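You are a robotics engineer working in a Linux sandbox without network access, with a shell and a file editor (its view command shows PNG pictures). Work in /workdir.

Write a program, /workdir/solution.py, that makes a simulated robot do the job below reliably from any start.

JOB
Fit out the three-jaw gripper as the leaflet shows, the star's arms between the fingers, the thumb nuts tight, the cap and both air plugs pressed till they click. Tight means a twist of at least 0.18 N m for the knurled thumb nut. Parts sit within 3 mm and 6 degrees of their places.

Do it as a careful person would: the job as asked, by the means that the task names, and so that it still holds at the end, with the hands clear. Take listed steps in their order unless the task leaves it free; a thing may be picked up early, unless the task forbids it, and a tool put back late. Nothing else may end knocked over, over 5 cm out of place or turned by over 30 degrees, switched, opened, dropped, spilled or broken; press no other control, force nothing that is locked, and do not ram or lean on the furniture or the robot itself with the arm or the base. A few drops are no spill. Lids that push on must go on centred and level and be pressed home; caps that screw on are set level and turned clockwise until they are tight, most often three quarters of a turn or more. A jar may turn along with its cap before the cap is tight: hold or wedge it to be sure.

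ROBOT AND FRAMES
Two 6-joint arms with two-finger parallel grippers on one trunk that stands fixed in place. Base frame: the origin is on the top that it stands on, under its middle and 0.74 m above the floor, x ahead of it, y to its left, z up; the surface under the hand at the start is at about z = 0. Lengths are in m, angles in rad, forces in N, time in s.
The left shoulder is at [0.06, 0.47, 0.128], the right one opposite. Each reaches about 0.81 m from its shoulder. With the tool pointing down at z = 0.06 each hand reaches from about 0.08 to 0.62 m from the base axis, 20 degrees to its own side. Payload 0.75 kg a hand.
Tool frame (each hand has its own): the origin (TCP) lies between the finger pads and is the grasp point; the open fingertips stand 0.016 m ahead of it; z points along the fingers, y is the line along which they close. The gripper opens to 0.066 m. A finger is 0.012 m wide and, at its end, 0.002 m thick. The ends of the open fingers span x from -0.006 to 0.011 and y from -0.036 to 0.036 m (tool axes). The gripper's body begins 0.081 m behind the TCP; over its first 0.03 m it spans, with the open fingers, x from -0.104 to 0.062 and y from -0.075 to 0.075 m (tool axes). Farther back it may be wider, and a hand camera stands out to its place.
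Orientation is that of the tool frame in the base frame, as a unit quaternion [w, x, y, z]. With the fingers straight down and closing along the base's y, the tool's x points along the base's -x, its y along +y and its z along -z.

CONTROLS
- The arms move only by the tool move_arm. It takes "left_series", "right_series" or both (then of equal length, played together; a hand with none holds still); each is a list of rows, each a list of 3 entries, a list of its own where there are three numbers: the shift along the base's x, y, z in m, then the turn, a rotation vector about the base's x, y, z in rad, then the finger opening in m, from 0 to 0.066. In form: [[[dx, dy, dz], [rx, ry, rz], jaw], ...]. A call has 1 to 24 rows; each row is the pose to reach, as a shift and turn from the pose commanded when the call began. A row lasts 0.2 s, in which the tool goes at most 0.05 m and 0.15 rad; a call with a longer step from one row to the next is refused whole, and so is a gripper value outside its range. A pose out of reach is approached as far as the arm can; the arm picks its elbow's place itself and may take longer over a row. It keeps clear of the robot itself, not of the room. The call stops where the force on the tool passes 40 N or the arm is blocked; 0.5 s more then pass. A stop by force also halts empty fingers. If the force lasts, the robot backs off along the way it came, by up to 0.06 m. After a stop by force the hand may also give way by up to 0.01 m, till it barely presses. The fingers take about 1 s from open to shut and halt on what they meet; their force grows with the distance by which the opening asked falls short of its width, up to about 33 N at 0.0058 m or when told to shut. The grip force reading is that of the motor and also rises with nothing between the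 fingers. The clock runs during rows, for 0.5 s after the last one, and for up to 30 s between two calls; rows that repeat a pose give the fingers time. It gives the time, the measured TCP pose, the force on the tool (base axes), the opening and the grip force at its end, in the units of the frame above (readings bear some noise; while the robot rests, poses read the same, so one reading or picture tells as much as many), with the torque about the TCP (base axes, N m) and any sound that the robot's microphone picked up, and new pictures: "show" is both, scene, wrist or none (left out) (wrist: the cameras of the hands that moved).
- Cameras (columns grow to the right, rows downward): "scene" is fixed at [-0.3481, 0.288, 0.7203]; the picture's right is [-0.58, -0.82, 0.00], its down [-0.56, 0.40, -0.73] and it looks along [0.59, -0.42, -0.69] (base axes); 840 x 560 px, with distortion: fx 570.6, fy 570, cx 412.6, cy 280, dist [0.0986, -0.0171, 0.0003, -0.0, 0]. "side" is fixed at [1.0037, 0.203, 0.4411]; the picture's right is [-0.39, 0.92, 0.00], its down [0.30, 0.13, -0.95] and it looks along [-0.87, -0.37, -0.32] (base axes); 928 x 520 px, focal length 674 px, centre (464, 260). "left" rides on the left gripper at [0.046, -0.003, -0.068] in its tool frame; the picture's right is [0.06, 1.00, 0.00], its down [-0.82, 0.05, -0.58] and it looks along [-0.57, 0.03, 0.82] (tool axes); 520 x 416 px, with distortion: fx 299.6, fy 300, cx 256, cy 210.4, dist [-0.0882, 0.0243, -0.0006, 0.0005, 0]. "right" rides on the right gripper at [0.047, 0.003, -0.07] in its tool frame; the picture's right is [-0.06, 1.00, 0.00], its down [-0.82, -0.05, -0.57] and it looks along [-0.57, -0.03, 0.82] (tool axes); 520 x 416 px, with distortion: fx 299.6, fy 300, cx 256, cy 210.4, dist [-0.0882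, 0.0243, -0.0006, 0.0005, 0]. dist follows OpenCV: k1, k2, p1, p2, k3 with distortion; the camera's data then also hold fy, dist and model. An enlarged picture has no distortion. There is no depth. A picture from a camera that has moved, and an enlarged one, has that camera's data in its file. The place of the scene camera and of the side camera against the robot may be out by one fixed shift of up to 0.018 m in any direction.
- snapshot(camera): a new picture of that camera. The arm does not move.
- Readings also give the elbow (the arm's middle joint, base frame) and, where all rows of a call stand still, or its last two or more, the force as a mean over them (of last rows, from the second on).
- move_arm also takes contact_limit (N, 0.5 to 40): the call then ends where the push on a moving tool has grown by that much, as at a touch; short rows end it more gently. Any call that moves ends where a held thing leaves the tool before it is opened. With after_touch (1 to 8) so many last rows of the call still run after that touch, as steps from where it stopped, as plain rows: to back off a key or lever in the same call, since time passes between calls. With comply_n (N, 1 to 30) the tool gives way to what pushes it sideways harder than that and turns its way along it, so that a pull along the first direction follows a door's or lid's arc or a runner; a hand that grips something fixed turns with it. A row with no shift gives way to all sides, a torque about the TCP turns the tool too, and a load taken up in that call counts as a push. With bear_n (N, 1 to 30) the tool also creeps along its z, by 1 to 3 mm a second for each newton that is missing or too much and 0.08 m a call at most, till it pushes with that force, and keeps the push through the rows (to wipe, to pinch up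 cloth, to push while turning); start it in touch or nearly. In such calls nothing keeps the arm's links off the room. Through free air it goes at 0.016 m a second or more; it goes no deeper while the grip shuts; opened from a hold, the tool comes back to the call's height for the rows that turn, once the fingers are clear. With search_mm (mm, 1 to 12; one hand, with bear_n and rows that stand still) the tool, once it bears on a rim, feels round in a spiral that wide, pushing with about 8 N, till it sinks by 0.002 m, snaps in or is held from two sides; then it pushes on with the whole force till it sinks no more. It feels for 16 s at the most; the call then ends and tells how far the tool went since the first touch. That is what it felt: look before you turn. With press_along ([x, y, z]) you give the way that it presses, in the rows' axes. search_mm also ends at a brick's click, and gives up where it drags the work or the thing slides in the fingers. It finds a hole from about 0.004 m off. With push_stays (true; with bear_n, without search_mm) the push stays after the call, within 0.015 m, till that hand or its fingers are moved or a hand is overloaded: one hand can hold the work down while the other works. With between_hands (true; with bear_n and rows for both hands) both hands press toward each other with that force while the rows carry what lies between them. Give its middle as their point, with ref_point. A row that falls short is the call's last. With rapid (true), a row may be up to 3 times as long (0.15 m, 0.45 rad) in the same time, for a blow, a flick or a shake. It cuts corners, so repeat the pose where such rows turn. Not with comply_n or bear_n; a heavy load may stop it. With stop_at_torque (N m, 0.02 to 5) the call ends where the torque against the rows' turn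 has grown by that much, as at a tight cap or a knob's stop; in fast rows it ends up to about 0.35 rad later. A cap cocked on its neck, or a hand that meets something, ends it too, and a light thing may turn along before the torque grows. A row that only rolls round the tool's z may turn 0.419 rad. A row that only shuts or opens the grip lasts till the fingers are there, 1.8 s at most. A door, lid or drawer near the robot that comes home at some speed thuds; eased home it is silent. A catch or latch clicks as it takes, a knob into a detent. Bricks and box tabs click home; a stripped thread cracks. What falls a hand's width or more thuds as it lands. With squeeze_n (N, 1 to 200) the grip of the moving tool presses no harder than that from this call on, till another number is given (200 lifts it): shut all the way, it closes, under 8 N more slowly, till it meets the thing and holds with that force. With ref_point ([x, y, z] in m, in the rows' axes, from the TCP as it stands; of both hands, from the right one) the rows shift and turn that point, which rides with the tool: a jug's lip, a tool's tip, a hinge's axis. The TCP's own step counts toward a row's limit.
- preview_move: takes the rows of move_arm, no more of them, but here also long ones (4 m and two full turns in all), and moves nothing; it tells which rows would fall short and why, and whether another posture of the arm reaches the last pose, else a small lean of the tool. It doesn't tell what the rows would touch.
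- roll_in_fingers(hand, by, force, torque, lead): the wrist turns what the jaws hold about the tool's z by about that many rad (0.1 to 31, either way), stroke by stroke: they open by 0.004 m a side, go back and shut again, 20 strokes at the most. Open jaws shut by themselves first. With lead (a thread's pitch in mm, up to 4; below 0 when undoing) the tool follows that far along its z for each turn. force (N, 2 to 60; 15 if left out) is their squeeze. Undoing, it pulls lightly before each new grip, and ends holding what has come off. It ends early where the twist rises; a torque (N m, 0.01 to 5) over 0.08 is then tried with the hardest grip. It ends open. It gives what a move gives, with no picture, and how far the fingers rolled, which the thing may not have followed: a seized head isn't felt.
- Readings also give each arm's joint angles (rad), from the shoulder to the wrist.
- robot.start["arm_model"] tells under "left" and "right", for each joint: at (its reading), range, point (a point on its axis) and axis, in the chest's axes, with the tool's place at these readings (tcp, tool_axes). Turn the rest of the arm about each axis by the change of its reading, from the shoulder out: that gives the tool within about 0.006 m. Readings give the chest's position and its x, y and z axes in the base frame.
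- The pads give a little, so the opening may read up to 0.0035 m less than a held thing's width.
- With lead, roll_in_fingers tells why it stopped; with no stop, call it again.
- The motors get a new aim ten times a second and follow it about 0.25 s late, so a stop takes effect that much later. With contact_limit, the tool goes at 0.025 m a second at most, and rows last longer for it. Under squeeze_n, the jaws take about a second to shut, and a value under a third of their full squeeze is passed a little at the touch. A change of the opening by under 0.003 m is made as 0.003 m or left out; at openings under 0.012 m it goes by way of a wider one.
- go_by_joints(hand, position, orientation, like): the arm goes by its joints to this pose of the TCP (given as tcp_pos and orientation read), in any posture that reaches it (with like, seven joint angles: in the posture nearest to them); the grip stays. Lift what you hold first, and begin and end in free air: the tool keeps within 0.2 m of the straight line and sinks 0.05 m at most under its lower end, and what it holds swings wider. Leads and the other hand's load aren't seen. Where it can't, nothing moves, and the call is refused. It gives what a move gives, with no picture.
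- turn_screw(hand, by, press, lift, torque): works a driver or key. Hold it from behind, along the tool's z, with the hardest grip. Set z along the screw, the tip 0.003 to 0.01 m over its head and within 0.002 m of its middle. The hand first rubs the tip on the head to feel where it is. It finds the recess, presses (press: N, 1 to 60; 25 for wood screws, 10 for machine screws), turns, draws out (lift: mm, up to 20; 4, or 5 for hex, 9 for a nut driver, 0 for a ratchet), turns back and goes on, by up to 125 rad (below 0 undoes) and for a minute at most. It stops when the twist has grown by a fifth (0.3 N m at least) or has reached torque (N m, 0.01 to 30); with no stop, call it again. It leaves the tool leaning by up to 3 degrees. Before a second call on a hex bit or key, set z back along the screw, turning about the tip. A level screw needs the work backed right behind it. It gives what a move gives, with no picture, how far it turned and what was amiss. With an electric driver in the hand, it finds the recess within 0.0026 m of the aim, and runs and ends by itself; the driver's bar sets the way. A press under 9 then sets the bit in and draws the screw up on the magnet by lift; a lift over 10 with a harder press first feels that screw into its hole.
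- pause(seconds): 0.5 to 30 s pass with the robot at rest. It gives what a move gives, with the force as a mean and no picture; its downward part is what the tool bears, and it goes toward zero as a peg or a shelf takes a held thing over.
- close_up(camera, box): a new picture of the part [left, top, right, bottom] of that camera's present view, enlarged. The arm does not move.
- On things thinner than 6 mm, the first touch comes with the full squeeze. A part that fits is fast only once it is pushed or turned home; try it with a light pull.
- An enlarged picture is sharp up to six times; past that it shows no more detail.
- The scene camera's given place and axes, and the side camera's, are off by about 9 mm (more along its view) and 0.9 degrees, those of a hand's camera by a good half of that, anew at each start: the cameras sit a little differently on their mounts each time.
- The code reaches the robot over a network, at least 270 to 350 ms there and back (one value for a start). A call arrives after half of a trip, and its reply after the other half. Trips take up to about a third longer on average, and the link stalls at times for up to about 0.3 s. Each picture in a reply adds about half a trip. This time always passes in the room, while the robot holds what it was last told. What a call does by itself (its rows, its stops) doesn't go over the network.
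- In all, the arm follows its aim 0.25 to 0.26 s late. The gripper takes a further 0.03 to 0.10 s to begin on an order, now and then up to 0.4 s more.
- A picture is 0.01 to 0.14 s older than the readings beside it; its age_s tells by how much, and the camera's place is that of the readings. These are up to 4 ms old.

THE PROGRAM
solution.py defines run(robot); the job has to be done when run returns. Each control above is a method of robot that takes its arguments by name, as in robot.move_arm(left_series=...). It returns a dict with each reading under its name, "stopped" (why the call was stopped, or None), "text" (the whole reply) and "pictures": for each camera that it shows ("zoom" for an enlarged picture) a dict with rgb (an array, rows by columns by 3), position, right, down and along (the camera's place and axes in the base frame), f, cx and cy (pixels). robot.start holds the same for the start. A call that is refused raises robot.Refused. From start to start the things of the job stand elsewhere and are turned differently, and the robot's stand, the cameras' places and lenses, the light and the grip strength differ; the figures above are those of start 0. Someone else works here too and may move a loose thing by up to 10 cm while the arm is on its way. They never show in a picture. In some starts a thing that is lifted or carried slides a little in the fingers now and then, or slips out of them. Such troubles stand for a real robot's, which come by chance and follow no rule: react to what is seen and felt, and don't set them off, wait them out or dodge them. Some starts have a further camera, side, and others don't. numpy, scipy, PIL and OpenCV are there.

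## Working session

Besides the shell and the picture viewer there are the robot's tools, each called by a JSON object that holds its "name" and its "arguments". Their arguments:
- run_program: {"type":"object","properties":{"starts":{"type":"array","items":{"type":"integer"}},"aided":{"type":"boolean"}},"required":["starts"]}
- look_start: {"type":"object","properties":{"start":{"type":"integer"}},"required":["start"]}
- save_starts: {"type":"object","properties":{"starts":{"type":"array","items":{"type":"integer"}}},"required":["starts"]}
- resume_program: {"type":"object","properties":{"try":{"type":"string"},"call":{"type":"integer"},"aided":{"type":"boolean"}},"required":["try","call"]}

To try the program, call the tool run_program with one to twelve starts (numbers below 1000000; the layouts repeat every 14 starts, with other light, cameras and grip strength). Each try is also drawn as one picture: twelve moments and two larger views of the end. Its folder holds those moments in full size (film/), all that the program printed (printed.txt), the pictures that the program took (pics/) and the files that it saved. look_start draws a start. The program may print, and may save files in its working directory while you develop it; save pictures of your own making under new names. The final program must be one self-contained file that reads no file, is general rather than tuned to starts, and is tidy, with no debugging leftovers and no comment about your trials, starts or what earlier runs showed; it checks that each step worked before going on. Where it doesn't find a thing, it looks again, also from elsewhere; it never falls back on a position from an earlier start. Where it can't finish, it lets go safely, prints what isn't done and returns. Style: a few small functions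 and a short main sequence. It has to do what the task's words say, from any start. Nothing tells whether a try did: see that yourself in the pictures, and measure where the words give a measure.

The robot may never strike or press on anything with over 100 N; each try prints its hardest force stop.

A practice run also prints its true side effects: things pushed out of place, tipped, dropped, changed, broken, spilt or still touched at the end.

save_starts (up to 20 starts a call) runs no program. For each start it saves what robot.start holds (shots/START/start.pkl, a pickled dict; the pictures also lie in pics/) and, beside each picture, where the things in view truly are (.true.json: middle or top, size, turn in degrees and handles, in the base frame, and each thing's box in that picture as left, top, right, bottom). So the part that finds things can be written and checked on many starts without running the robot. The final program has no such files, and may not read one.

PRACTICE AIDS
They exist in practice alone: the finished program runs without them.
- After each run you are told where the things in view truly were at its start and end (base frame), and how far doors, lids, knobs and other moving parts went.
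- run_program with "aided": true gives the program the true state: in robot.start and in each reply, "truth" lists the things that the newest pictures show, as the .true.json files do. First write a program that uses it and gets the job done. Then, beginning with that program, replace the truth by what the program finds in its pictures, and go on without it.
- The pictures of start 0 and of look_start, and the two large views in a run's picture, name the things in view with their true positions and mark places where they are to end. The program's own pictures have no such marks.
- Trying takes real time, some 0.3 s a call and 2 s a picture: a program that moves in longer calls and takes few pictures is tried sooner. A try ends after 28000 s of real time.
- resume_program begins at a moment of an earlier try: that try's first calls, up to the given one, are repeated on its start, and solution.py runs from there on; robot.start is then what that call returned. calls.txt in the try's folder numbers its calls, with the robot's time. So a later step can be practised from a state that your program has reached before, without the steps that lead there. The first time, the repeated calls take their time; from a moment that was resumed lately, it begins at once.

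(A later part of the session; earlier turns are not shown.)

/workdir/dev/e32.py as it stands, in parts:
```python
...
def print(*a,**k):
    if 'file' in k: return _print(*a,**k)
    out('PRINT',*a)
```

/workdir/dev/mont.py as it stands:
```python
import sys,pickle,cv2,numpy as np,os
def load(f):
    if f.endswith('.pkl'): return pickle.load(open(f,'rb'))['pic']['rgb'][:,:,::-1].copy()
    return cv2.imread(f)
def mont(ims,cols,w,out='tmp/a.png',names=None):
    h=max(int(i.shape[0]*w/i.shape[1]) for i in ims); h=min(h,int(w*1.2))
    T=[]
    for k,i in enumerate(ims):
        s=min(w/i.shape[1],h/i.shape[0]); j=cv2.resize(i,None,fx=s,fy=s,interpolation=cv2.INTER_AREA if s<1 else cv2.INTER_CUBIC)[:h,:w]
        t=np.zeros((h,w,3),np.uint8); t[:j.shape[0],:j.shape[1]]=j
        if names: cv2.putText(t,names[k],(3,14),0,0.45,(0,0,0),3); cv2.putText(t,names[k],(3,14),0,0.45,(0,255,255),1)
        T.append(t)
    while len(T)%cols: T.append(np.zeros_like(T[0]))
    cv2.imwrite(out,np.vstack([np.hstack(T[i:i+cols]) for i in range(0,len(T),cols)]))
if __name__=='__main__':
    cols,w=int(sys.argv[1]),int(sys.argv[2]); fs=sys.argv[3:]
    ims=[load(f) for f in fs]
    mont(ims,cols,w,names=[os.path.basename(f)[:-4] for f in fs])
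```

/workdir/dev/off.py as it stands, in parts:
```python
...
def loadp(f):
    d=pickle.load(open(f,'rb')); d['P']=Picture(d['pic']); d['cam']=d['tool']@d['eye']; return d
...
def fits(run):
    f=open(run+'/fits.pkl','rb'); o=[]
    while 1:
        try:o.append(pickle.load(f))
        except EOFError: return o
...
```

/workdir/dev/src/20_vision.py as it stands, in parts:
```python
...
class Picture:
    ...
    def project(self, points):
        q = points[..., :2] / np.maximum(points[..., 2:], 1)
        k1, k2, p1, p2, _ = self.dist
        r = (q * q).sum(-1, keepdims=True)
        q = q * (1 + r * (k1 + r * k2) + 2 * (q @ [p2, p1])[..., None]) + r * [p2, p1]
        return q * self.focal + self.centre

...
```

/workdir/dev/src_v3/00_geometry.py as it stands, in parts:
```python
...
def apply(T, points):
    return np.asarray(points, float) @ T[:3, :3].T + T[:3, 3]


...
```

```bash
cd /workdir; cat dev/src/80_screw.py dev/src/90_main.py; cat dev/hooks.py; cat dev/t36.py; cat dev/e32.py
```

```text
# ---------------------------------------------------------------- screwing

ENOUGH, AMPLE = .23, .36    # readings of the wrist's torque, friction included, for a tight nut
ASTRIDE = 37                # the opening with which the fingers go round a nut


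def take_stand(bench, nut):
    """Brings a hand down round a nut. Gives its pose there, and how far it can roll back and forth."""
    around, at = obstacles(bench), nut[:3, 3] + (0, 0, 32)
    stands = [(effort(arm, T, 26, *around), arm, T) for arm in bench.arms
              for T in [down(at, yaw) for yaw in range(0, 360, 15)]]
    for cost, arm, tool in sorted(stands, key=lambda one: one[0])[:16]:
        if cost < np.inf and bench.use(arm).allows(tool):
            break
    else:
        raise Failed("no hand can reach the nut")
    arm.jaw = ASTRIDE
    arm.travel(raised(tool, 44))
    arm.reset()
    trim(bench, nut[:3, 3])
    arm.close_in(tool)
    ends = []
    for way in (-1, 1):
        turns = [pose(turn=(0, 0, turn)) for turn in way * np.arange(.2, 3.3, .2)
                 if abs(arm.wrist + turn) < 3.05]
        free = [effort(arm, tool @ turn, 26, *around) < np.inf for turn in turns] + [False]
        clear = min(free.index(False), arm.clear_rows([arm.aim @ turn for turn in turns]))
        ends.append(way * .2 * (clear - 1))
    if ends[1] - ends[0] < .5:
        raise Failed("there is no room to turn the nut")
    return tool, ends


def tighten(arm):
    """Turns the held nut on in a few small steps. Gives the most torque that was read."""
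    peak = 0
    for _ in range(4):
        arm.roll(.035, 1)
        peak = max(peak, arm.reading("wrist_torque")[2])
        if peak > AMPLE:
            break
    return peak


def screw(bench, nut):
    """Screws down a nut that rests on its stud, stroke by stroke, until it is tight at this pose."""
    tool, (back, forth) = take_stand(bench, nut)
    arm, turned, stopped, wanted = bench.arm, 0, None, AMPLE - .05
    first, last = arm.wrist + back, arm.wrist + forth
    while turned < (THREAD + 3) * 2 * np.pi:
        arm.roll(first - arm.wrist, .4)
        arm.settle(tool @ pose(turn=(0, 0, back)), 1.2, 4)
        arm.grip(0)
        if not 20 < arm.gap < 29:
            raise Failed("the nut is not on its stud")
        if not stopped:
            stopped = arm.roll(last - arm.wrist, .15, stop_at_torque=.2)
            if stopped and "torque" not in stopped:
                raise Failed(f"the {arm.side} arm {stopped}")
        elif tighten(arm) > wanted:
            return let_go(arm)
        else:
            stopped, wanted = None, max(wanted - .02, ENOUGH)
        turned += max(arm.wrist - first, .5)
        arm.grip(ASTRIDE)
    raise Failed("the nut does not become tight")


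# ---------------------------------------------------------------- the job

def do_step(bench, part, goal):
    """Fits one part, with several goes at it."""
    travel, there, failure = THREAD * (part is NUT), False, None
    final = raised(goal, -travel)
    for _ in range(10):
        try:
            if failure:
                print(f"Trying again: {failure}.")
                free_hand(bench)
                overlook(bench)
                there, failure = seated(bench, part, goal, travel), None
            there = there or bring(bench, part, goal)
            if there and travel:
                screw(bench, final)
                if not seated(bench, part, final):
                    raise Failed("the nut is not down on its finger")
            if there:
                return bench.fitted.append(Thing(part, final))
        except Failed as error:
            failure = error
    raise Failed(f"the {part.name} could not be fitted")


def run(robot):
    left, right = Arm(robot, "left"), Arm(robot, "right")
    bench, todo = None, list(STEPS)
    try:
        right.park()
        calibrate(left, None)
        left.park()
        calibrate(right, left)
        bench = Bench((left, right))
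        while todo:
            do_step(bench, *todo[0])
            del todo[0]
    except Failed as failure:
        print(f"Stopped: {failure}. Not fitted: {', '.join(part.name for part, _ in todo)}.")
    if bench:
        with suppress(Failed):
            free_hand(bench)
            bench.arm.park()

# ======== dev hooks
import pickle as _pk, time as _tm, traceback as _tb, os as _os
np.set_printoptions(precision=2, suppress=True, linewidth=220)
_O = open('out.txt', 'w'); _N = [0, 0]; _T0=_tm.time()
def out(*a): print(_N[0], *a, file=_O, flush=True)
_R = open('raw.pkl', 'wb'); _call0 = Arm.call
PARTS={p.name:p for p in (SPRING,STAR,CAP,FINGER,NUT,PLUG)}
START=int(_os.getcwd().split('start')[-1]); _B=[None]; _S=[]
def _things(l): return [(t.part.name,t.pose) for t in l]
def _call(self, control, **k):
    r = _call0(self, control, **k); _N[0] += 1
    _pk.dump((_N[0], self.side, control, k, {a: b for a, b in r.items() if a not in ('pictures',)}), _R); _R.flush()
    for c, p in r.get('pictures', {}).items():
        b=_B[0]
        _pk.dump(dict(pic=p, side=self.side, tool=self.tool, eye=self.eye, gap=self.gap, base=self.base, held=None if self.held is None else (self.held[0].name, self.held[1]), truth=r.get('truth'), table=self.table, bench=b and dict(base=b.base,loose=_things(b.loose),fitted=_things(b.fitted))), open(f'p{_N[0]:04d}.pkl', 'wb'))
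    if control=='preview_move' and 'every row' not in r['text']: out('   ? ',r['text'][:150])
    if control not in ('snapshot', 'close_up', 'preview_move'):
        extra = [l for l in r['text'].split('\n') if not l.startswith(('left_', 'right_', 'chest', 'time', 'left joints', 'right joints', 'stops so far', 'stopped'))]
        T = self.tool
        out('   .', self.side[0], len(k.get(self.side+'_series','')), 't%.0f' % r['time'], T[:3, 3].round(1), np.degrees(T[:2, 2]).round(1), 'F', self.reading('contact_force'), 'tz%.2f'%self.reading('wrist_torque')[2], 'w%.0f'%np.degrees(self.wrist), 'gap %.1f' % self.gap, (r['stopped'] or '')[:70], ' | '.join(extra)[:170])
    return r
Arm.call = _call
_fit0 = fit; _F = open('fits.pkl', 'wb'); _M=[]
def fit(picture, model, guess, doubt, reach, covers=(), axes=None):
    T, m = _fit0(picture, model, guess, doubt, reach, covers, axes); _M.append(round(float(m),2))
    _pk.dump((_N[0], next((n for n, p in PARTS.items() if p.model is model), 'chuck' if model is CHUCK else 'other'), guess, T, m), _F); _F.flush()
    return T, m
def _wrap(name,before=None,after=None):
    f=globals()[name]
    def g(*a,**k):
        s=before(*a,**k) if before else None; _M.clear()
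        r=f(*a,**k)
        if after: after(s,r,*a,**k)
        return r
    globals()[name]=g
def _d(T,O): return twist(T,O)[:3].round(1), np.degrees(twist(T,O)[3:]).round(1)
def _ps(T): return f'{T[:3,3].round(1)} lean {lean(T):.0f} yaw {heading(T[:,0]):.0f}'
_wrap('recognise',None,lambda s,r,b,p,at,fl,e=None: out('RECOG',p.name,at.round(),r and _ps(r.pose),_M,'' if e is None or not r else _d(r.pose,e)))
_wrap('inspect',lambda a:a.held[1],lambda s,r,a: out('inspect',max(_M),a.held[1][:3,3].round(1),*_d(a.held[1],s)))
_wrap('trim',lambda b,at:b.arm.base,lambda s,r,b,at: out('trim',_M,(apply(b.arm.base@inv(s),at)-at).round(1),_d(b.arm.base,s)[1]))
_wrap('steer',None,lambda s,r,a,g,*_: out('at',*_d(a.tool@a.held[1],g)))
_wrap('lower',None,lambda s,r,a,g: out('LOWER',a.held[0].name,r))
_wrap('sight',None,lambda s,r,a,p,g,*x,**k: a.held or out('SIGHT',p.name,round(r[1],2),round(r[2],2),*_d(r[0],g[0])))
_wrap('plan',lambda *a:_tm.process_time(),lambda s,r,b,t,g: out('PLAN',t[0].part.name,'cpu %.0f'%(_tm.process_time()-s),r and (r[0].side,'tilt %.0f/%.0f'%(180-lean(r[4]@r[1]),180-lean(r[5]@r[1])),'from',_ps(r[4]),'to',_ps(r[5]))))
_wrap('take_stand',None,lambda s,r,b,n: out('STAND',b.arm.side,np.degrees([b.arm.wrist,*r[1]]).round()))
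_wrap('tighten',None,lambda s,r,a: out('TIGHTEN',r))
_wrap('scan',None,lambda s,r,b: (out('SCAN',[t.part.name for t in b.loose]),np.save('ground.npy',b.ground)))
def _step(b,p,g):
    _B[0]=b; out('STEP',p.name,g[:3,3].round(),'wall %.0f cpu %.0f'%(_tm.time()-_T0,_tm.process_time()))
    _pk.dump(dict(arms=[{k:v for k,v in a.__dict__.items() if k not in('robot','wide','held','reply')} for a in b.arms],arm=b.arms.index(b.arm),base=b.base,loose=_things(b.loose),fitted=_things(b.fitted),ground=b.ground,n=_N[0],start=_S[0]),open(f'ck_{len(b.fitted)}.pkl','wb'))
_wrap('do_step',_step)
_print=print
def print(*a,**k):
    if 'file' not in k: out('PRINT',*a)
    _print(*a,**k)
def restore(robot,f):
    st=_pk.load(open(f,'rb')); now=robot.start; s0=st['start']
    _S[0]=s0; robot.start=s0; arms=[Arm(robot,'left'),Arm(robot,'right')]; robot.start=now
    for a,d in zip(arms,st['arms']): a.__dict__.update(d); a.reply={**s0,**now}
    b=Bench(arms); b.arm=arms[st['arm']]; b.base=st['base']; b.ground=st['ground']; _B[0]=b
    b.loose,b.fitted=([Thing(PARTS[n],T) for n,T in st[k]] for k in ('loose','fitted'))
    return b
_run0=run
def run(robot):
    _S.append(robot.start)
    try: (globals().get('experiment') or _run0)(robot)
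    except Exception: out('CRASH',_tb.format_exc()); raise
    finally: out('END wall %.0f cpu %.0f'%(_tm.time()-_T0,_tm.process_time()))
"""re-run recognise on logged pictures, compare with the logged result"""
from off import *
import re
class A:
    def __init__(s,d): s.d=d; s.camera=d['cam']; s.table=d['table']; s.gap=d['gap']; s.eye=d['eye']; s.tool=d['tool']
    def look(s,*a): return s.d['P']
    covers=Arm.covers
class B:
    def __init__(s,d): s.arm=A(d); s.base=d['bench']['base']; s.fitted=[Thing(PARTS[n],T) for n,T in d['bench']['fitted']]
    fixtures=Bench.fixtures
def redo(R,l):
    n=int(l.split()[0]); part=PARTS[l.split()[2]]; d=loadp(f'{R}/p{n:04d}.pkl')
    v=[np.array(x.replace(',',' ').split(),float) for x in re.findall(r'\[([^]]*)\]',l)]
    old=None if 'None' in l else (v[1],float(re.search(r'lean (\d+)',l)[1]))
    hover=d['gap']<62; exp=None; floor=6
    if hover:
        c=[T for nm,T in loadp(sorted(f for f in glob.glob(R+'/p*.pkl') if int(f[-8:-4])<n)[-1])['bench']['loose'] if nm==part.name and norm(apply(T,part.middle)-v[0])<2]
        if c: exp=c[0]
        else:
            g=[f for f in fits(R) if f[0]==n][-1][2]; exp=d['cam']@g
        floor=part.lowest(exp)
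    t=time.time(); r=recognise(B(d),part,v[0],floor,exp)
    return n,part,d,old,r,hover,time.time()-t
if __name__=='__main__':
  ims=[]
  for R in sys.argv[1:]:
    R='/workdir/runs/'+R.replace('_','_start'); o=[]; ts=[]; seen=[]
    for l in open(R+'/out.txt'):
        if ' RECOG ' not in l: continue
        key=(l.split()[2],np.array(re.search(r'\[([^]]*)\]',l)[1].split(),float),'None' in l,'array' in l)
        if any(k[0]==key[0] and k[2:]==key[2:] and norm(k[1]-key[1])<3 for k in seen): continue
        seen.append(key)
        n,part,d,old,r,hover,t=redo(R,l); ts.append(t)
        same=(old is None and r is None) or (old is not None and r is not None and norm(r.pose[:3,3]-old[0])<(1.5 if hover else 5) and abs(lean(r.pose)-old[1])<5)
        if not same:
            o.append(f"{n}{'h' if hover else ''} {part.name} {old and (old[0].round(),old[1])} > {r and (r.pose[:3,3].round(),round(lean(r.pose)))}".replace('array',''))
            im=draw(d['P'],[(part.model,inv(d['cam'])@r.pose)] if r else [],1,cov(d)); cv2.putText(im,R[-2:]+' %d '%n+part.name,(5,30),0,1,(0,0,255),2); ims.append(cv2.resize(im,None,fx=.6,fy=.6,interpolation=cv2.INTER_AREA))
    print(R[14:],len(ts),'%.1fs'%np.mean(ts),'\n  '.join(['']+o),flush=True)
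  while len(ims)%6: ims.append(ims[0]*0)
  if ims: cv2.imwrite('/workdir/tmp/r_%s.png'%sys.argv[1],np.vstack([np.hstack(ims[i:i+6]) for i in range(0,len(ims),6)]))

_drop=[False]; _rise0=Arm.rise
def _rise(self,h):
    if h==40 and self.held and _drop[0]:
        _drop[0]=False; _rise0(self,_HI); self.grip(self.gap+7); self.grip(0); out('PRINT DROP')
    else: _rise0(self,h)
Arm.rise=_rise; _HI=40
def screw(b,nut): pass
_seated0=seated
def seated(b,p,g,travel=0): return _seated0(b,p,raised(g,6),6) if p is NUT and g[2,3]<105 else _seated0(b,p,g,travel)
_do0=do_step
def do_step(b,p,g):
    _drop[0]=True
    try: _do0(b,p,g)
    except Failed as e:
        out('PRINT GAVEUP',e)
        with suppress(Failed): free_hand(b)
        b.fitted.append(Thing(p,pose((0,0,10))))
def print(*a,**k):
    if 'file' in k: return _print(*a,**k)
    out('PRINT',*a)
```

```bash
cd /workdir; sleep 100; ps aux | grep t36 | head; cat tmp/o1.txt | cut -c1-200; ls -la tmp/r_021*
```

```text
agent     6823  0.0  0.0   4320  2652 ?        S    13:32   0:00 grep t36
021_start28 63 2.2s 
  719 nut None > (([  73., -126.,   29.]), 110)
  741h nut None > (([  7., 340.,   7.]), 74)
  1154h plug None > (([-211.,   19.,    8.]), 90)
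021_start29 69 2.3s 
  94 spring None > (([-135.,  271.,   28.]), 154)
  97 spring (([-135.,  283.,    8.]), 57.0) > (([-134.,  277.,   24.]), 160)
  112h spring (([-121.,  273.,    9.]), 77.0) > (([-136.,  282.,   13.]), 103)
  1039 plug (([-87., 120.,   0.]), 0.0) > (([-79., 117.,  34.]), 180)
  1046h plug (([-76., 111.,   0.]), 0.0) > (([-78., 116.,  34.]), 180)
  1161h plug (([-78., 110.,   0.]), 0.0) > (([-81., 115.,  34.]), 180)
  1189 plug (([-91., 120.,   0.]), 0.0) > (([-83., 117.,  34.]), 180)
  1235h plug (([-90., 119.,   0.]), 0.0) > (([-85., 114.,  34.]), 180)
  1253 plug (([-91., 117.,   0.]), 0.0) > (([-84., 114.,  34.]), 180)
021_start31 45 2.2s 
021_start39 68 2.5s 
  629 nut (([  -6., -149.,    6.]), 9.0) > (([   8., -142.,   29.]), 115)
  695 nut None > (([   5., -141.,   30.]), 115)
  1285 plug (([-36., 188.,   0.]), 0.0) > (([-36., 183.,  34.]), 180)
  1289h plug (([-36., 187.,   0.]), 0.0) > (([-35., 183.,  34.]), 180)
  1308h plug (([-39., 187.,   0.]), 0.0) > (([-37., 183.,  34.]), 180)
  1323 plug (([-40., 187.,   0.]), 0.0) > (([-40., 182.,  34.]), 180)
  1347h plug (([-44., 186.,   0.]), 0.0) > (([-42., 182.,  34.]), 180)
  1362 plug (([-45., 186.,   0.]), 0.0) > (([-45., 182.,  34.]), 180)
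  1385h plug (([-47., 185.,   0.]), 0.0) > (([-45., 182.,  34.]), 180)
  1401 plug (([-49., 188.,   0.]), 0.0) > (([-49., 183.,  34.]), 180)
  1424h plug (([-50., 187.,   0.]), 0.0) > (([-48., 183.,  34.]), 180)
  1458 plug (([-53., 187.,   0.]), 0.0) > (([-53., 183.,  34.]), 180)
  1462h plug (([-53., 187.,   0.]), 0.0) > (([-52., 183.,  34.]), 180)
-rw-r--r-- 1 agent agent 2391638 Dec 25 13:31 tmp/r_021_28.png
-rw-r--r-- 1 agent agent  820274 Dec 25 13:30 tmp/r_021_38.png
```

View /workdir/tmp/r_021_28.png

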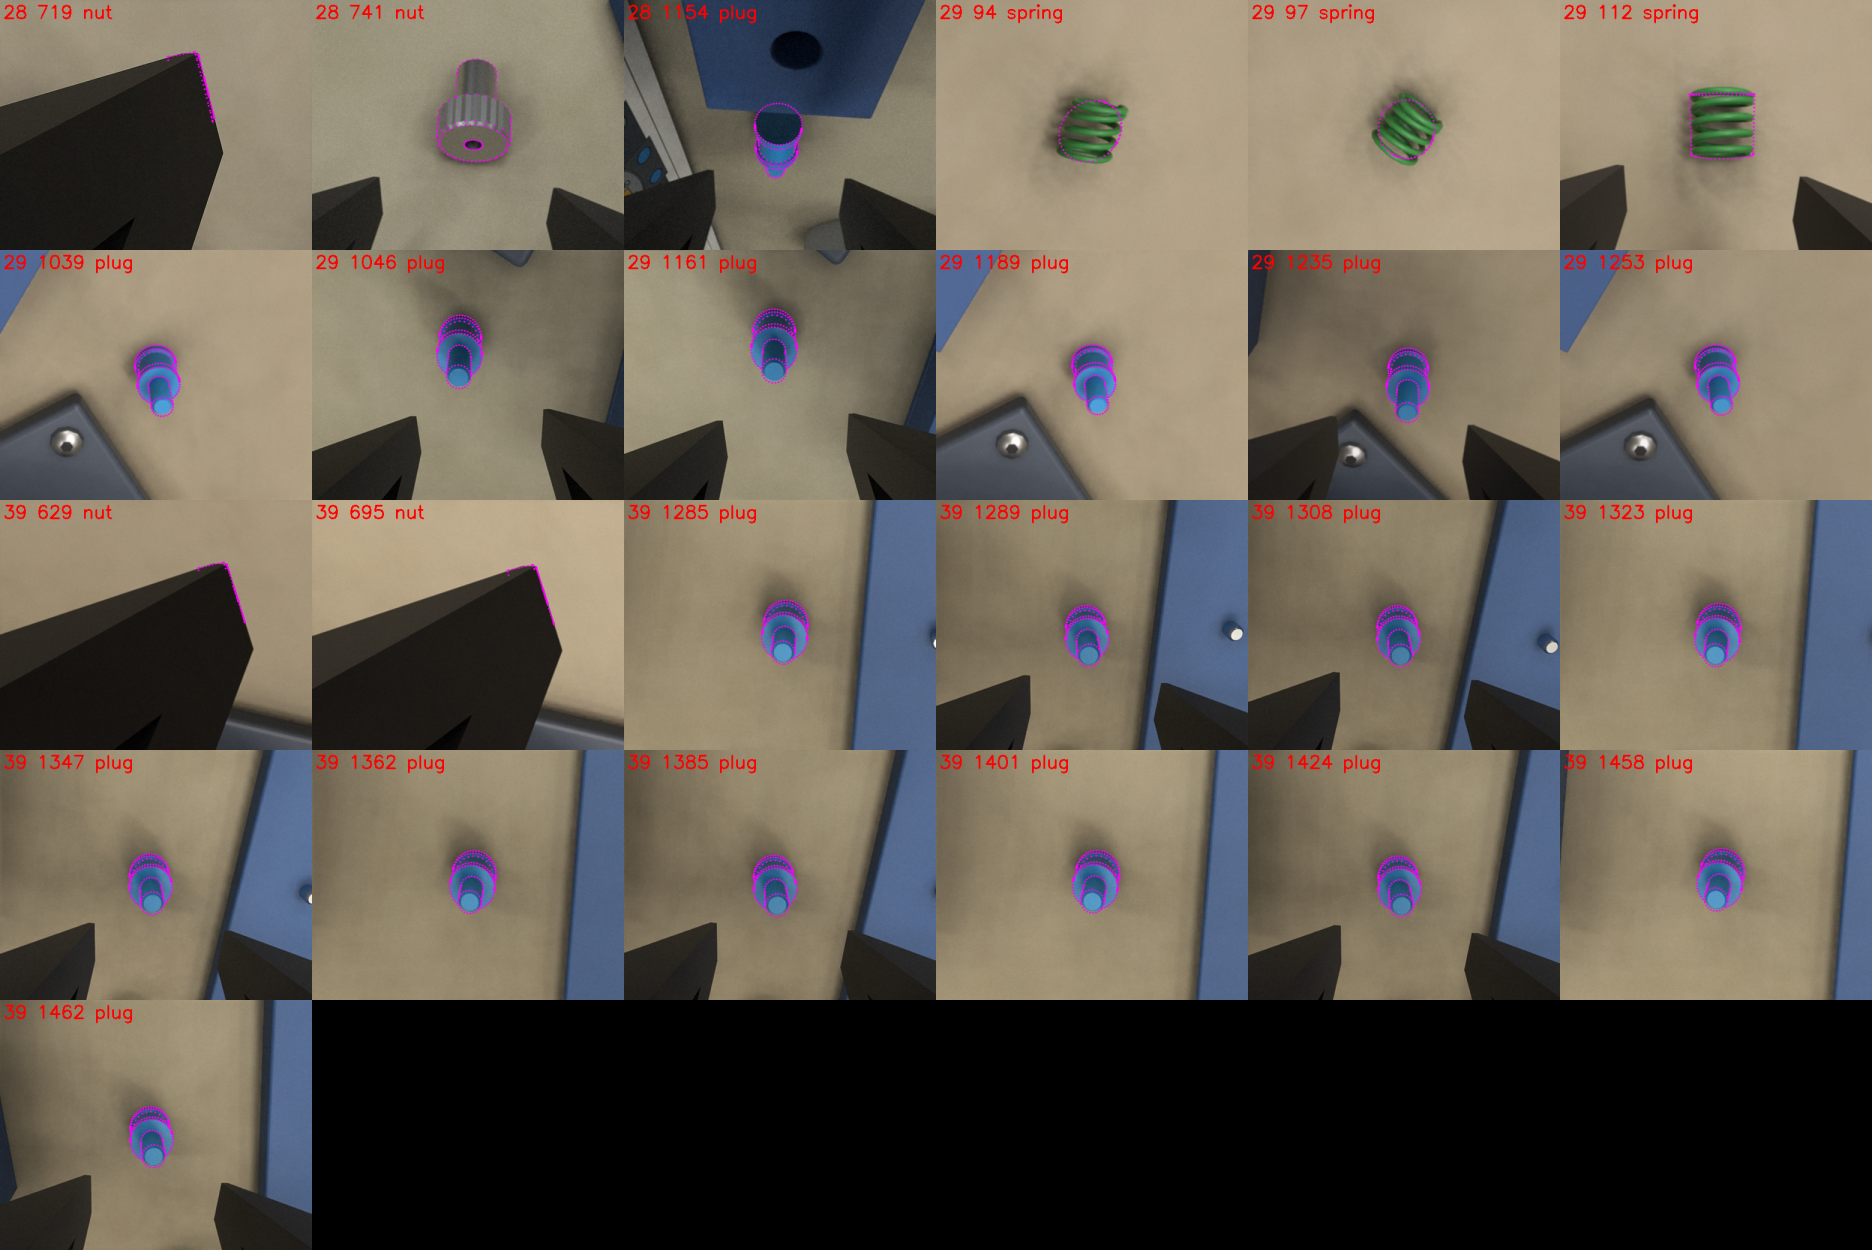

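View /workdir/tmp/r_021_38.png

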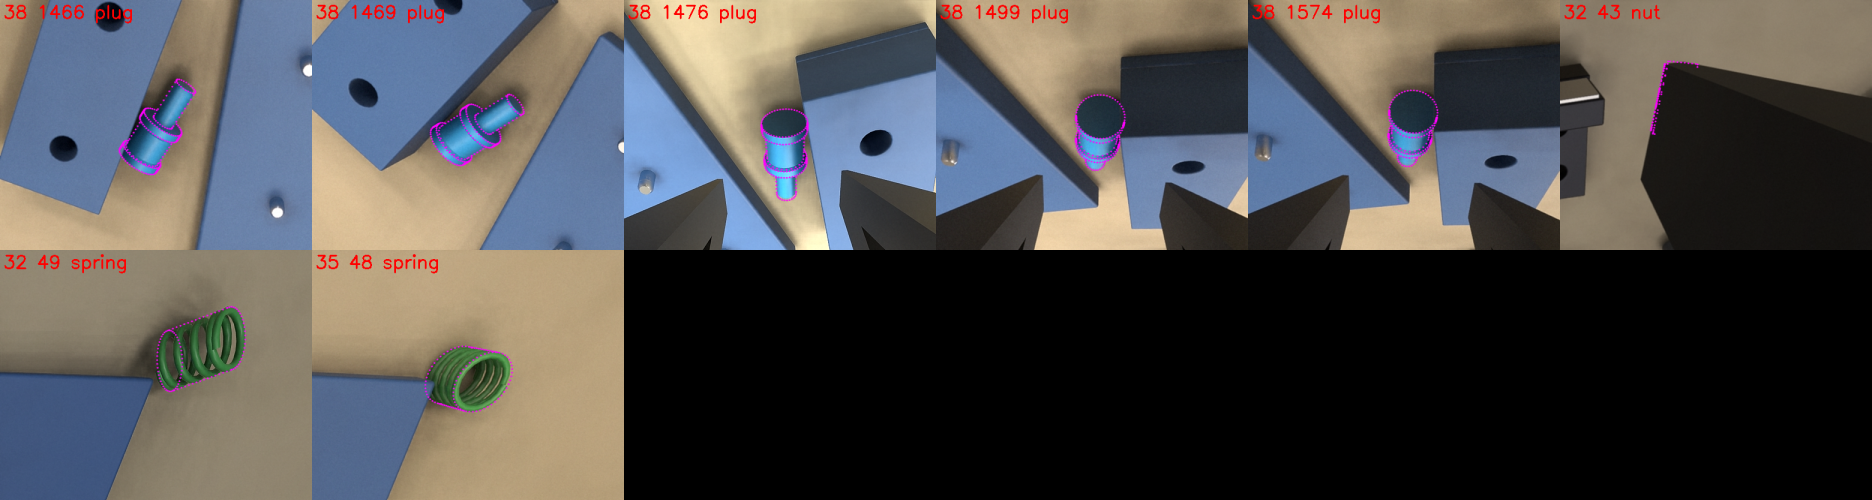

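```bash
cd /workdir/dev; cat off.py v.py ed.py; grep -n "RECOG nut" ../runs/021_start38/out.txt | cut -c1-200 | tail -12; grep -n "RECOG nut" ../runs/021_start39/out.txt | cut -c1-200 | tail -12; python3 v.py 021_38:768 021_39:602,606,652,106 017_40:75 017_36:83 021_29:112
```

```text
"""offline helpers: from off import *"""
import glob,pickle,sys,os,time
sys.path.insert(0,'/workdir/dev')
for _f in sorted(glob.glob('/workdir/dev/src/*.py')): exec(compile(open(_f).read(),_f,'exec'),globals())
np.set_printoptions(precision=2,suppress=True,linewidth=200)
from mont import mont
def loadp(f):
    d=pickle.load(open(f,'rb')); d['P']=Picture(d['pic']); d['cam']=d['tool']@d['eye']; return d
def draw(P,items,s=2,covers=(),img=None):
    im=cv2.resize(P.rgb[:,:,::-1],None,fx=s,fy=s,interpolation=cv2.INTER_CUBIC) if img is None else img
    for k,(model,T) in enumerate(items):
        S=seen_edges(model,T,covers)
        if not len(S): continue
        at=P.project(apply(T,S[:,:3]))
        for u in at[P.shows(at)]: cv2.circle(im,(int(((u[0]+.5)*s-.5)*16),int(((u[1]+.5)*s-.5)*16)),14,[(255,0,255),(0,255,0),(0,128,255),(255,255,0)][k%4],-1,cv2.LINE_AA,4)
    return im
def fits(run):
    f=open(run+'/fits.pkl','rb'); o=[]
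    while 1:
        try:o.append(pickle.load(f))
        except EOFError: return o
def cov(d): return [(fingers(d['gap']-1),inv(d['eye']))]
import json
TN={'green spring':'spring','pusher star':'star','gripper finger':'finger','red cap':'cap','knurled thumb nut':'nut','blue air plug':'plug'}
PARTS={p.name:p for p in (SPRING,STAR,CAP,FINGER,NUT,PLUG)}
def truth(s):
    d={}
    for f in glob.glob(f'/workdir/shots/{s%14}/pics/*.true.json'):
        for t in json.load(open(f))['things']: d[(t['name'],tuple(t['centre']))]=t
    return [(TN.get(t['name'],t['name']),np.array(t['centre'])*1000,t) for t in d.values()]
def raw(run):
    f=open(run+'/raw.pkl','rb'); o=[]
    while 1:
        try:o.append(pickle.load(f))
        except EOFError: return o
class _R: pass
def replay(run):
    """yield n, arm (with aim), args for each move"""
    ck=pickle.load(open(run+'/ck_0.pkl','rb')); r=_R(); r.start=ck['start']; arms={s:Arm(r,s) for s in('left','right')}
    for n,side,c,k,rep in raw(run):
        if c!='move_arm': continue
        a=arms[side]; a.reply=rep; row=k[side+'_series'][-1]
        if rep['stopped']: a.aim=a.read
        else:
            T=pose(turn=row[1])@a.aim; T[:3,3]=a.aim[:3,3]+np.multiply(row[0],1000); a.aim=T
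        yield n,a,k
"""v.py RUN:n,n ... : best fit of these pictures -> tmp/a.png"""
from off import *
ims=[]
for a in sys.argv[1:]:
    R,ns=a.split(':'); R='/workdir/runs/'+R.replace('_','_start'); F=fits(R)
    for n in map(int,ns.split(',')):
        d=loadp(f'{R}/p{n:04d}.pkl'); fs=[f for f in F if f[0]==n and f[1] in list(PARTS)+['chuck']]
        it=[]
        if fs:
            b=max(fs,key=lambda f:f[4]); it=[(PARTS[b[1]].model if b[1] in PARTS else CHUCK,b[3])]
        im=draw(d['P'],it,1,cov(d)); cv2.putText(im,a.split(':')[0]+' %d'%n+(' %s %.2f'%(b[1],b[4]) if fs else ''),(5,20),0,.6,(0,0,255),2); ims.append(im)
while len(ims)%3: ims.append(ims[0]*0)
cv2.imwrite('/workdir/tmp/a.png',np.vstack([np.hstack(ims[i:i+3]) for i in range(0,len(ims),3)]))
import glob
def sub(a,b,f=None):
    fs=[g for g in ([f] if f else sorted(glob.glob('/workdir/dev/src/*.py'))) if a in open(g).read()]
    assert len(fs)==1 and open(fs[0]).read().count(a)==1,(fs,a)
    s=open(fs[0]).read(); open(fs[0],'w').write(s.replace(a,b))
def put(name,text,ind=''):
    """replace function/method `name` (def at indent ind) by text ('' deletes)"""
    import re
    pat=re.compile(r'^'+ind+r'def '+name+r'\(.*?(?=^'+(r'\S' if not ind else r' {0,4}\S')+r'|\Z)',re.S|re.M)
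    fs=[g for g in sorted(glob.glob('/workdir/dev/src/*.py')) if pat.search(open(g).read())]
    assert len(fs)==1,(name,fs)
    s=open(fs[0]).read(); m=pat.search(s); old=m.group(0); tail=old[len(old.rstrip('\n')):]
    open(fs[0],'w').write(s[:m.start()]+(text.strip('\n')+tail if text else '')+s[m.end():])
1504:1329 RECOG nut [-105.   94.   18.] None [0.12, 0.1, 0.2, 0.2, 0.0, 0.01, 0.04, 0.0, 0.01] 
1507:1332 RECOG nut [-100.   49.   18.] None [0.11, 0.09, 0.11, 0.07, 0.15, 0.1, 0.16, 0.22, 0.09] 
1508:1333 RECOG nut [-164.  208.   18.] None [0.05, 0.07, 0.06, 0.07, 0.05, 0.04, 0.08, 0.04, 0.02] 
1514:1339 RECOG nut [ -34. -113.   18.] None [0.0, 0.0, 0.0, 0.0, 0.03, 0.02, 0.0, 0.01, 0.01] 
1515:1340 RECOG nut [-99.  17.  18.] None [0.19, 0.16, 0.21, 0.17, 0.02, 0.01, 0.04, 0.01, 0.02] 
1522:1347 RECOG nut [-103.   35.   18.] None [0.07, 0.07, 0.11, 0.13, 0.02, 0.04, 0.02, 0.02, 0.01] 
1523:1348 RECOG nut [ 16. 105.  18.] None [0.12, 0.08, 0.09, 0.12, 0.14, 0.14, 0.13, 0.11, 0.2] 
1524:1349 RECOG nut [ 74. 133.  18.] None [0.11, 0.11, 0.1, 0.1, 0.17, 0.11, 0.15, 0.14, 0.19] 
1527:1352 RECOG nut [-101.   21.   18.] None [0.03, 0.03, 0.03, 0.04, 0.03, 0.06, 0.04, 0.02, 0.04] 
1528:1353 RECOG nut [ 13. 107.  18.] None [0.05, 0.08, 0.09, 0.07, 0.1, 0.07, 0.11, 0.1, 0.08] 
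1535:1360 RECOG nut [-222.  232.   18.] None [0.14, 0.18, 0.17, 0.17, 0.18, 0.06, 0.23, 0.15, 0.1] 
1536:1361 RECOG nut [ 91. 239.  18.] None [0.04, 0.02, 0.04, 0.02, 0.11, 0.11, 0.1, 0.1, 0.09] 
1315:1172 RECOG nut [-94.  31.  18.] None [0.11, 0.09, 0.11, 0.09, 0.01, 0.01, 0.03, 0.02, 0.01] 
1316:1173 RECOG nut [-23. 105.  18.] None [0.06, 0.09, 0.06, 0.09, 0.11, 0.07, 0.11, 0.16, 0.08] 
1317:1174 RECOG nut [ 82. 152.  18.] None [0.05, 0.04, 0.04, 0.05, 0.2, 0.2, 0.04, 0.23, 0.26] 
1320:1177 RECOG nut [-100.   46.   18.] None [0.08, 0.14, 0.18, 0.18, 0.03, 0.04, 0.04, 0.01, 0.05] 
1321:1178 RECOG nut [-27. 105.  18.] None [0.11, 0.1, 0.12, 0.12, 0.27, 0.17, 0.14, 0.27, 0.18] 
1322:1179 RECOG nut [-106.  -50.   18.] None [0.06, 0.05, 0.07, 0.08, 0.08, 0.05, 0.32, 0.07, 0.01] 
1323:1180 RECOG nut [ 82. 153.  18.] None [0.06, 0.06, 0.05, 0.07, 0.07, 0.04, 0.04, 0.07, 0.03] 
1329:1186 RECOG nut [-99.  41.  18.] None [0.15, 0.13, 0.28, 0.23, 0.02, 0.02, 0.01, 0.01, 0.02] 
1336:1193 RECOG nut [-100.  -33.   18.] None [0.0, 0.04, 0.0, 0.04, 0.03, 0.02, 0.01, 0.03, 0.03] 
1339:1196 RECOG nut [-100.   10.   18.] None [0.08, 0.11, 0.12, 0.09, 0.03, 0.03, 0.15, 0.08, 0.01] 
1345:1202 RECOG nut [   7. -126.   18.] None [0.08, 0.07, 0.23, 0.16, 0.01, 0.0, 0.07, 0.0, 0.04] 
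1346:1203 RECOG nut [-98. -25.  18.] None [0.13, 0.08, 0.19, 0.25, 0.01, 0.03, 0.07, 0.01, 0.01] 
```

View /workdir/tmp/a.png

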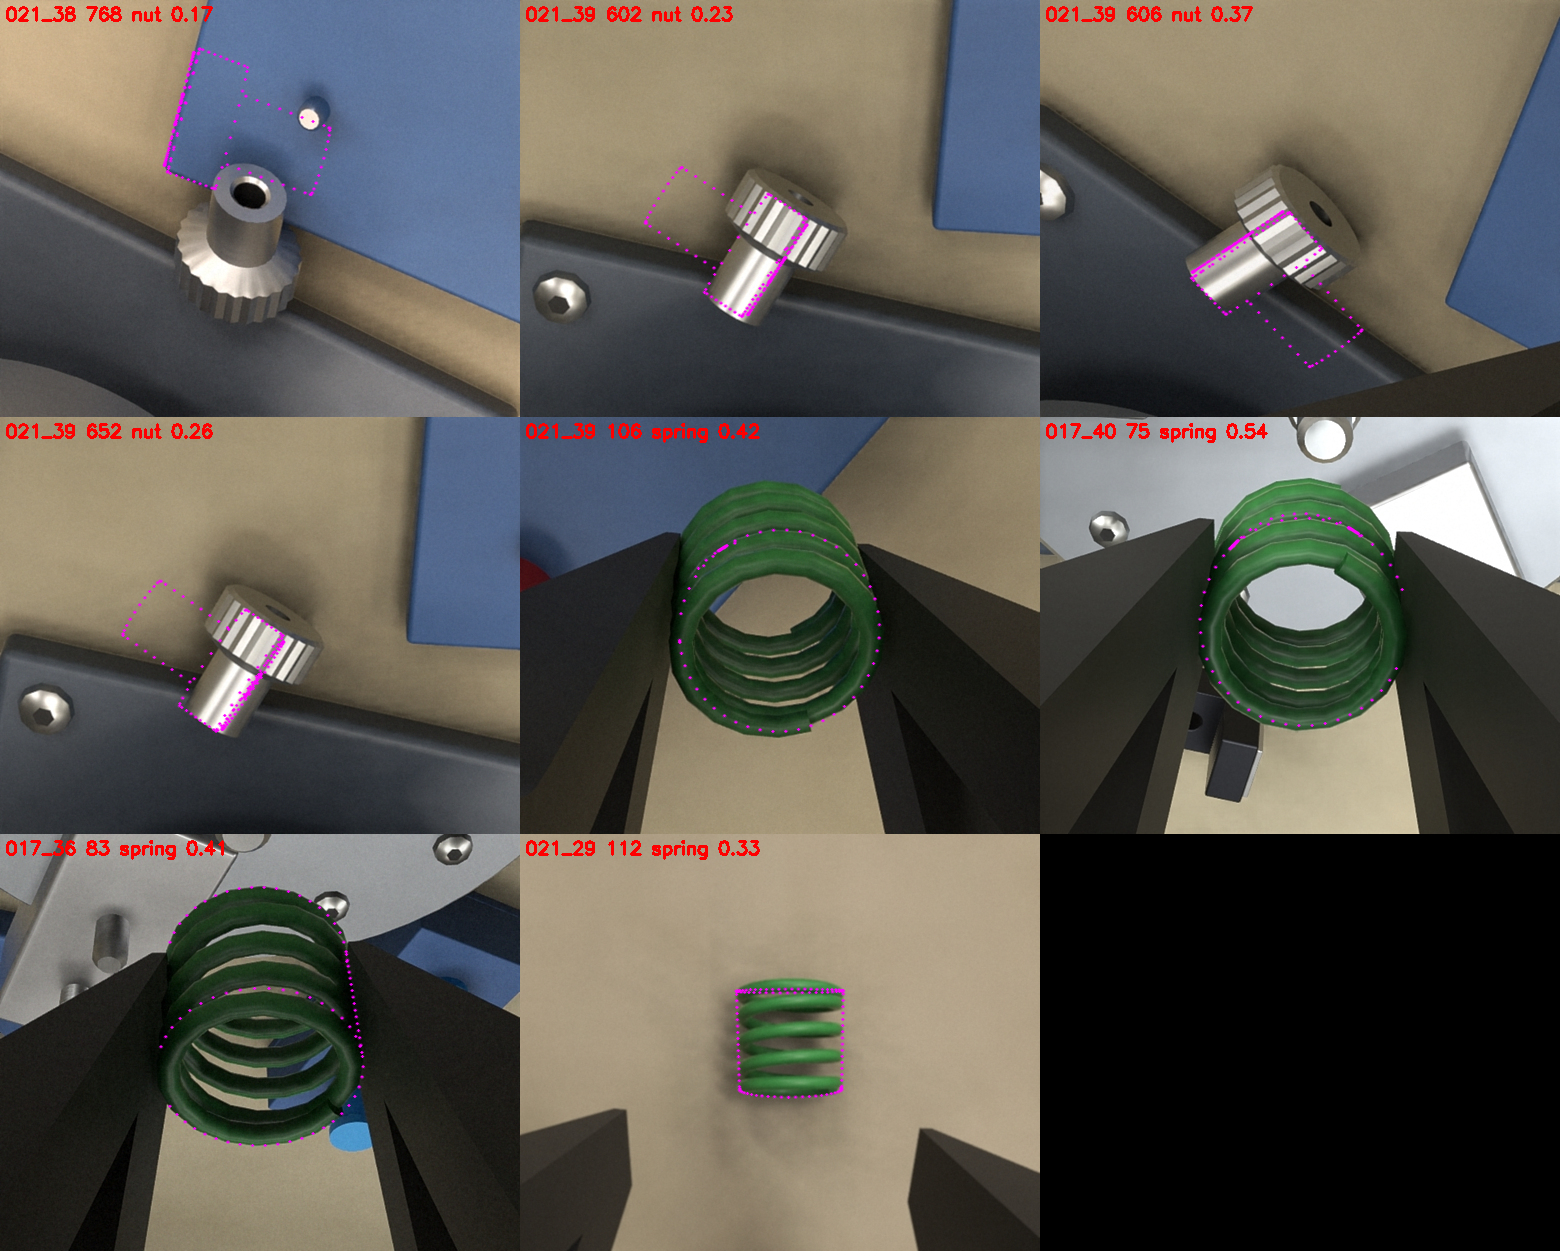

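```bash
cd /workdir/dev; cat > t37.py <<'E'
from off import *
import re
# list all spring pictures
L=[]
for R in sorted(glob.glob('/workdir/runs/017_*')+glob.glob('/workdir/runs/021_*')):
    F=fits(R); ns=sorted({f[0] for f in F if f[1]=='spring'})
    for n in ns:
        b=max((f for f in F if f[0]==n and f[1]=='spring'),key=lambda f:f[4])
        d=pickle.load(open(f'{R}/p{n:04d}.pkl','rb'))
        L.append((R,n,b[3],b[4],d['held'] is not None))
pickle.dump(L,open('/workdir/tmp/springs.pkl','wb')); print(len(L),sum(l[4] for l in L))
ims=[]
for R,n in (('021_start32',49),('021_start29',112),('021_start29',94),('017_start36',83),('017_start40',75),('017_start35',48)):
    d=loadp(f'/workdir/runs/{R}/p{n:04d}.pkl'); T=[l for l in L if l[0].endswith(R) and l[1]==n][0][2]
    P=d['P']; c=P.project(apply(T,(0,0,9))); s=P.focal[0]/norm(T[:3,3])*17
    M=np.array([[s/300,0,c[0]-s],[0,s/300,c[1]-s]])
    ims.append(cv2.warpAffine(P.rgb[:,:,::-1],M,(600,600),flags=cv2.INTER_CUBIC|cv2.WARP_INVERSE_MAP))
cv2.imwrite('/workdir/tmp/a.png',np.vstack([np.hstack(ims[:3]),np.hstack(ims[3:])]))
E
python3 t37.py; grep -h -A8 "green spring" ../shots/4/pics/*left*.true.json | head -30 | tr -d '\n ' | cut -c1-600
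```

```text
145 47
{"time_s":0.0,"things":[{"name":"greenspring","centre":[0.327,0.326,0.013],"size":[0.019,0.019,0.018],"yaw":-147.0,"tilt":38,"foot_top_z":[-0.002,0.027],"box":[198,34,221,59]},{"name":"pusherstar","centre":[0.101,-0.13,0.006],"size":[0.088,0.077,0.012],"yaw":66.0,"tilt":0,"foot_top_z":[0.0,0.012]},{"name":"gripperfinger","centre":[0.278,-0.057,0.015],"size":[0.051,0.022,0.03],"yaw":-160.0,"tilt":0,"foot_top_z":[0.0,0.03]},{"name":"gripperfinger","centre":[0.221,-0.121,0.015],"size":[0.051,0.022,0.03],"yaw":54.0,"tilt":0,"foot_top_z":[0.0,0.03]},{"name":"gripperfinger","centre":[0.273,-0.265,0.
```

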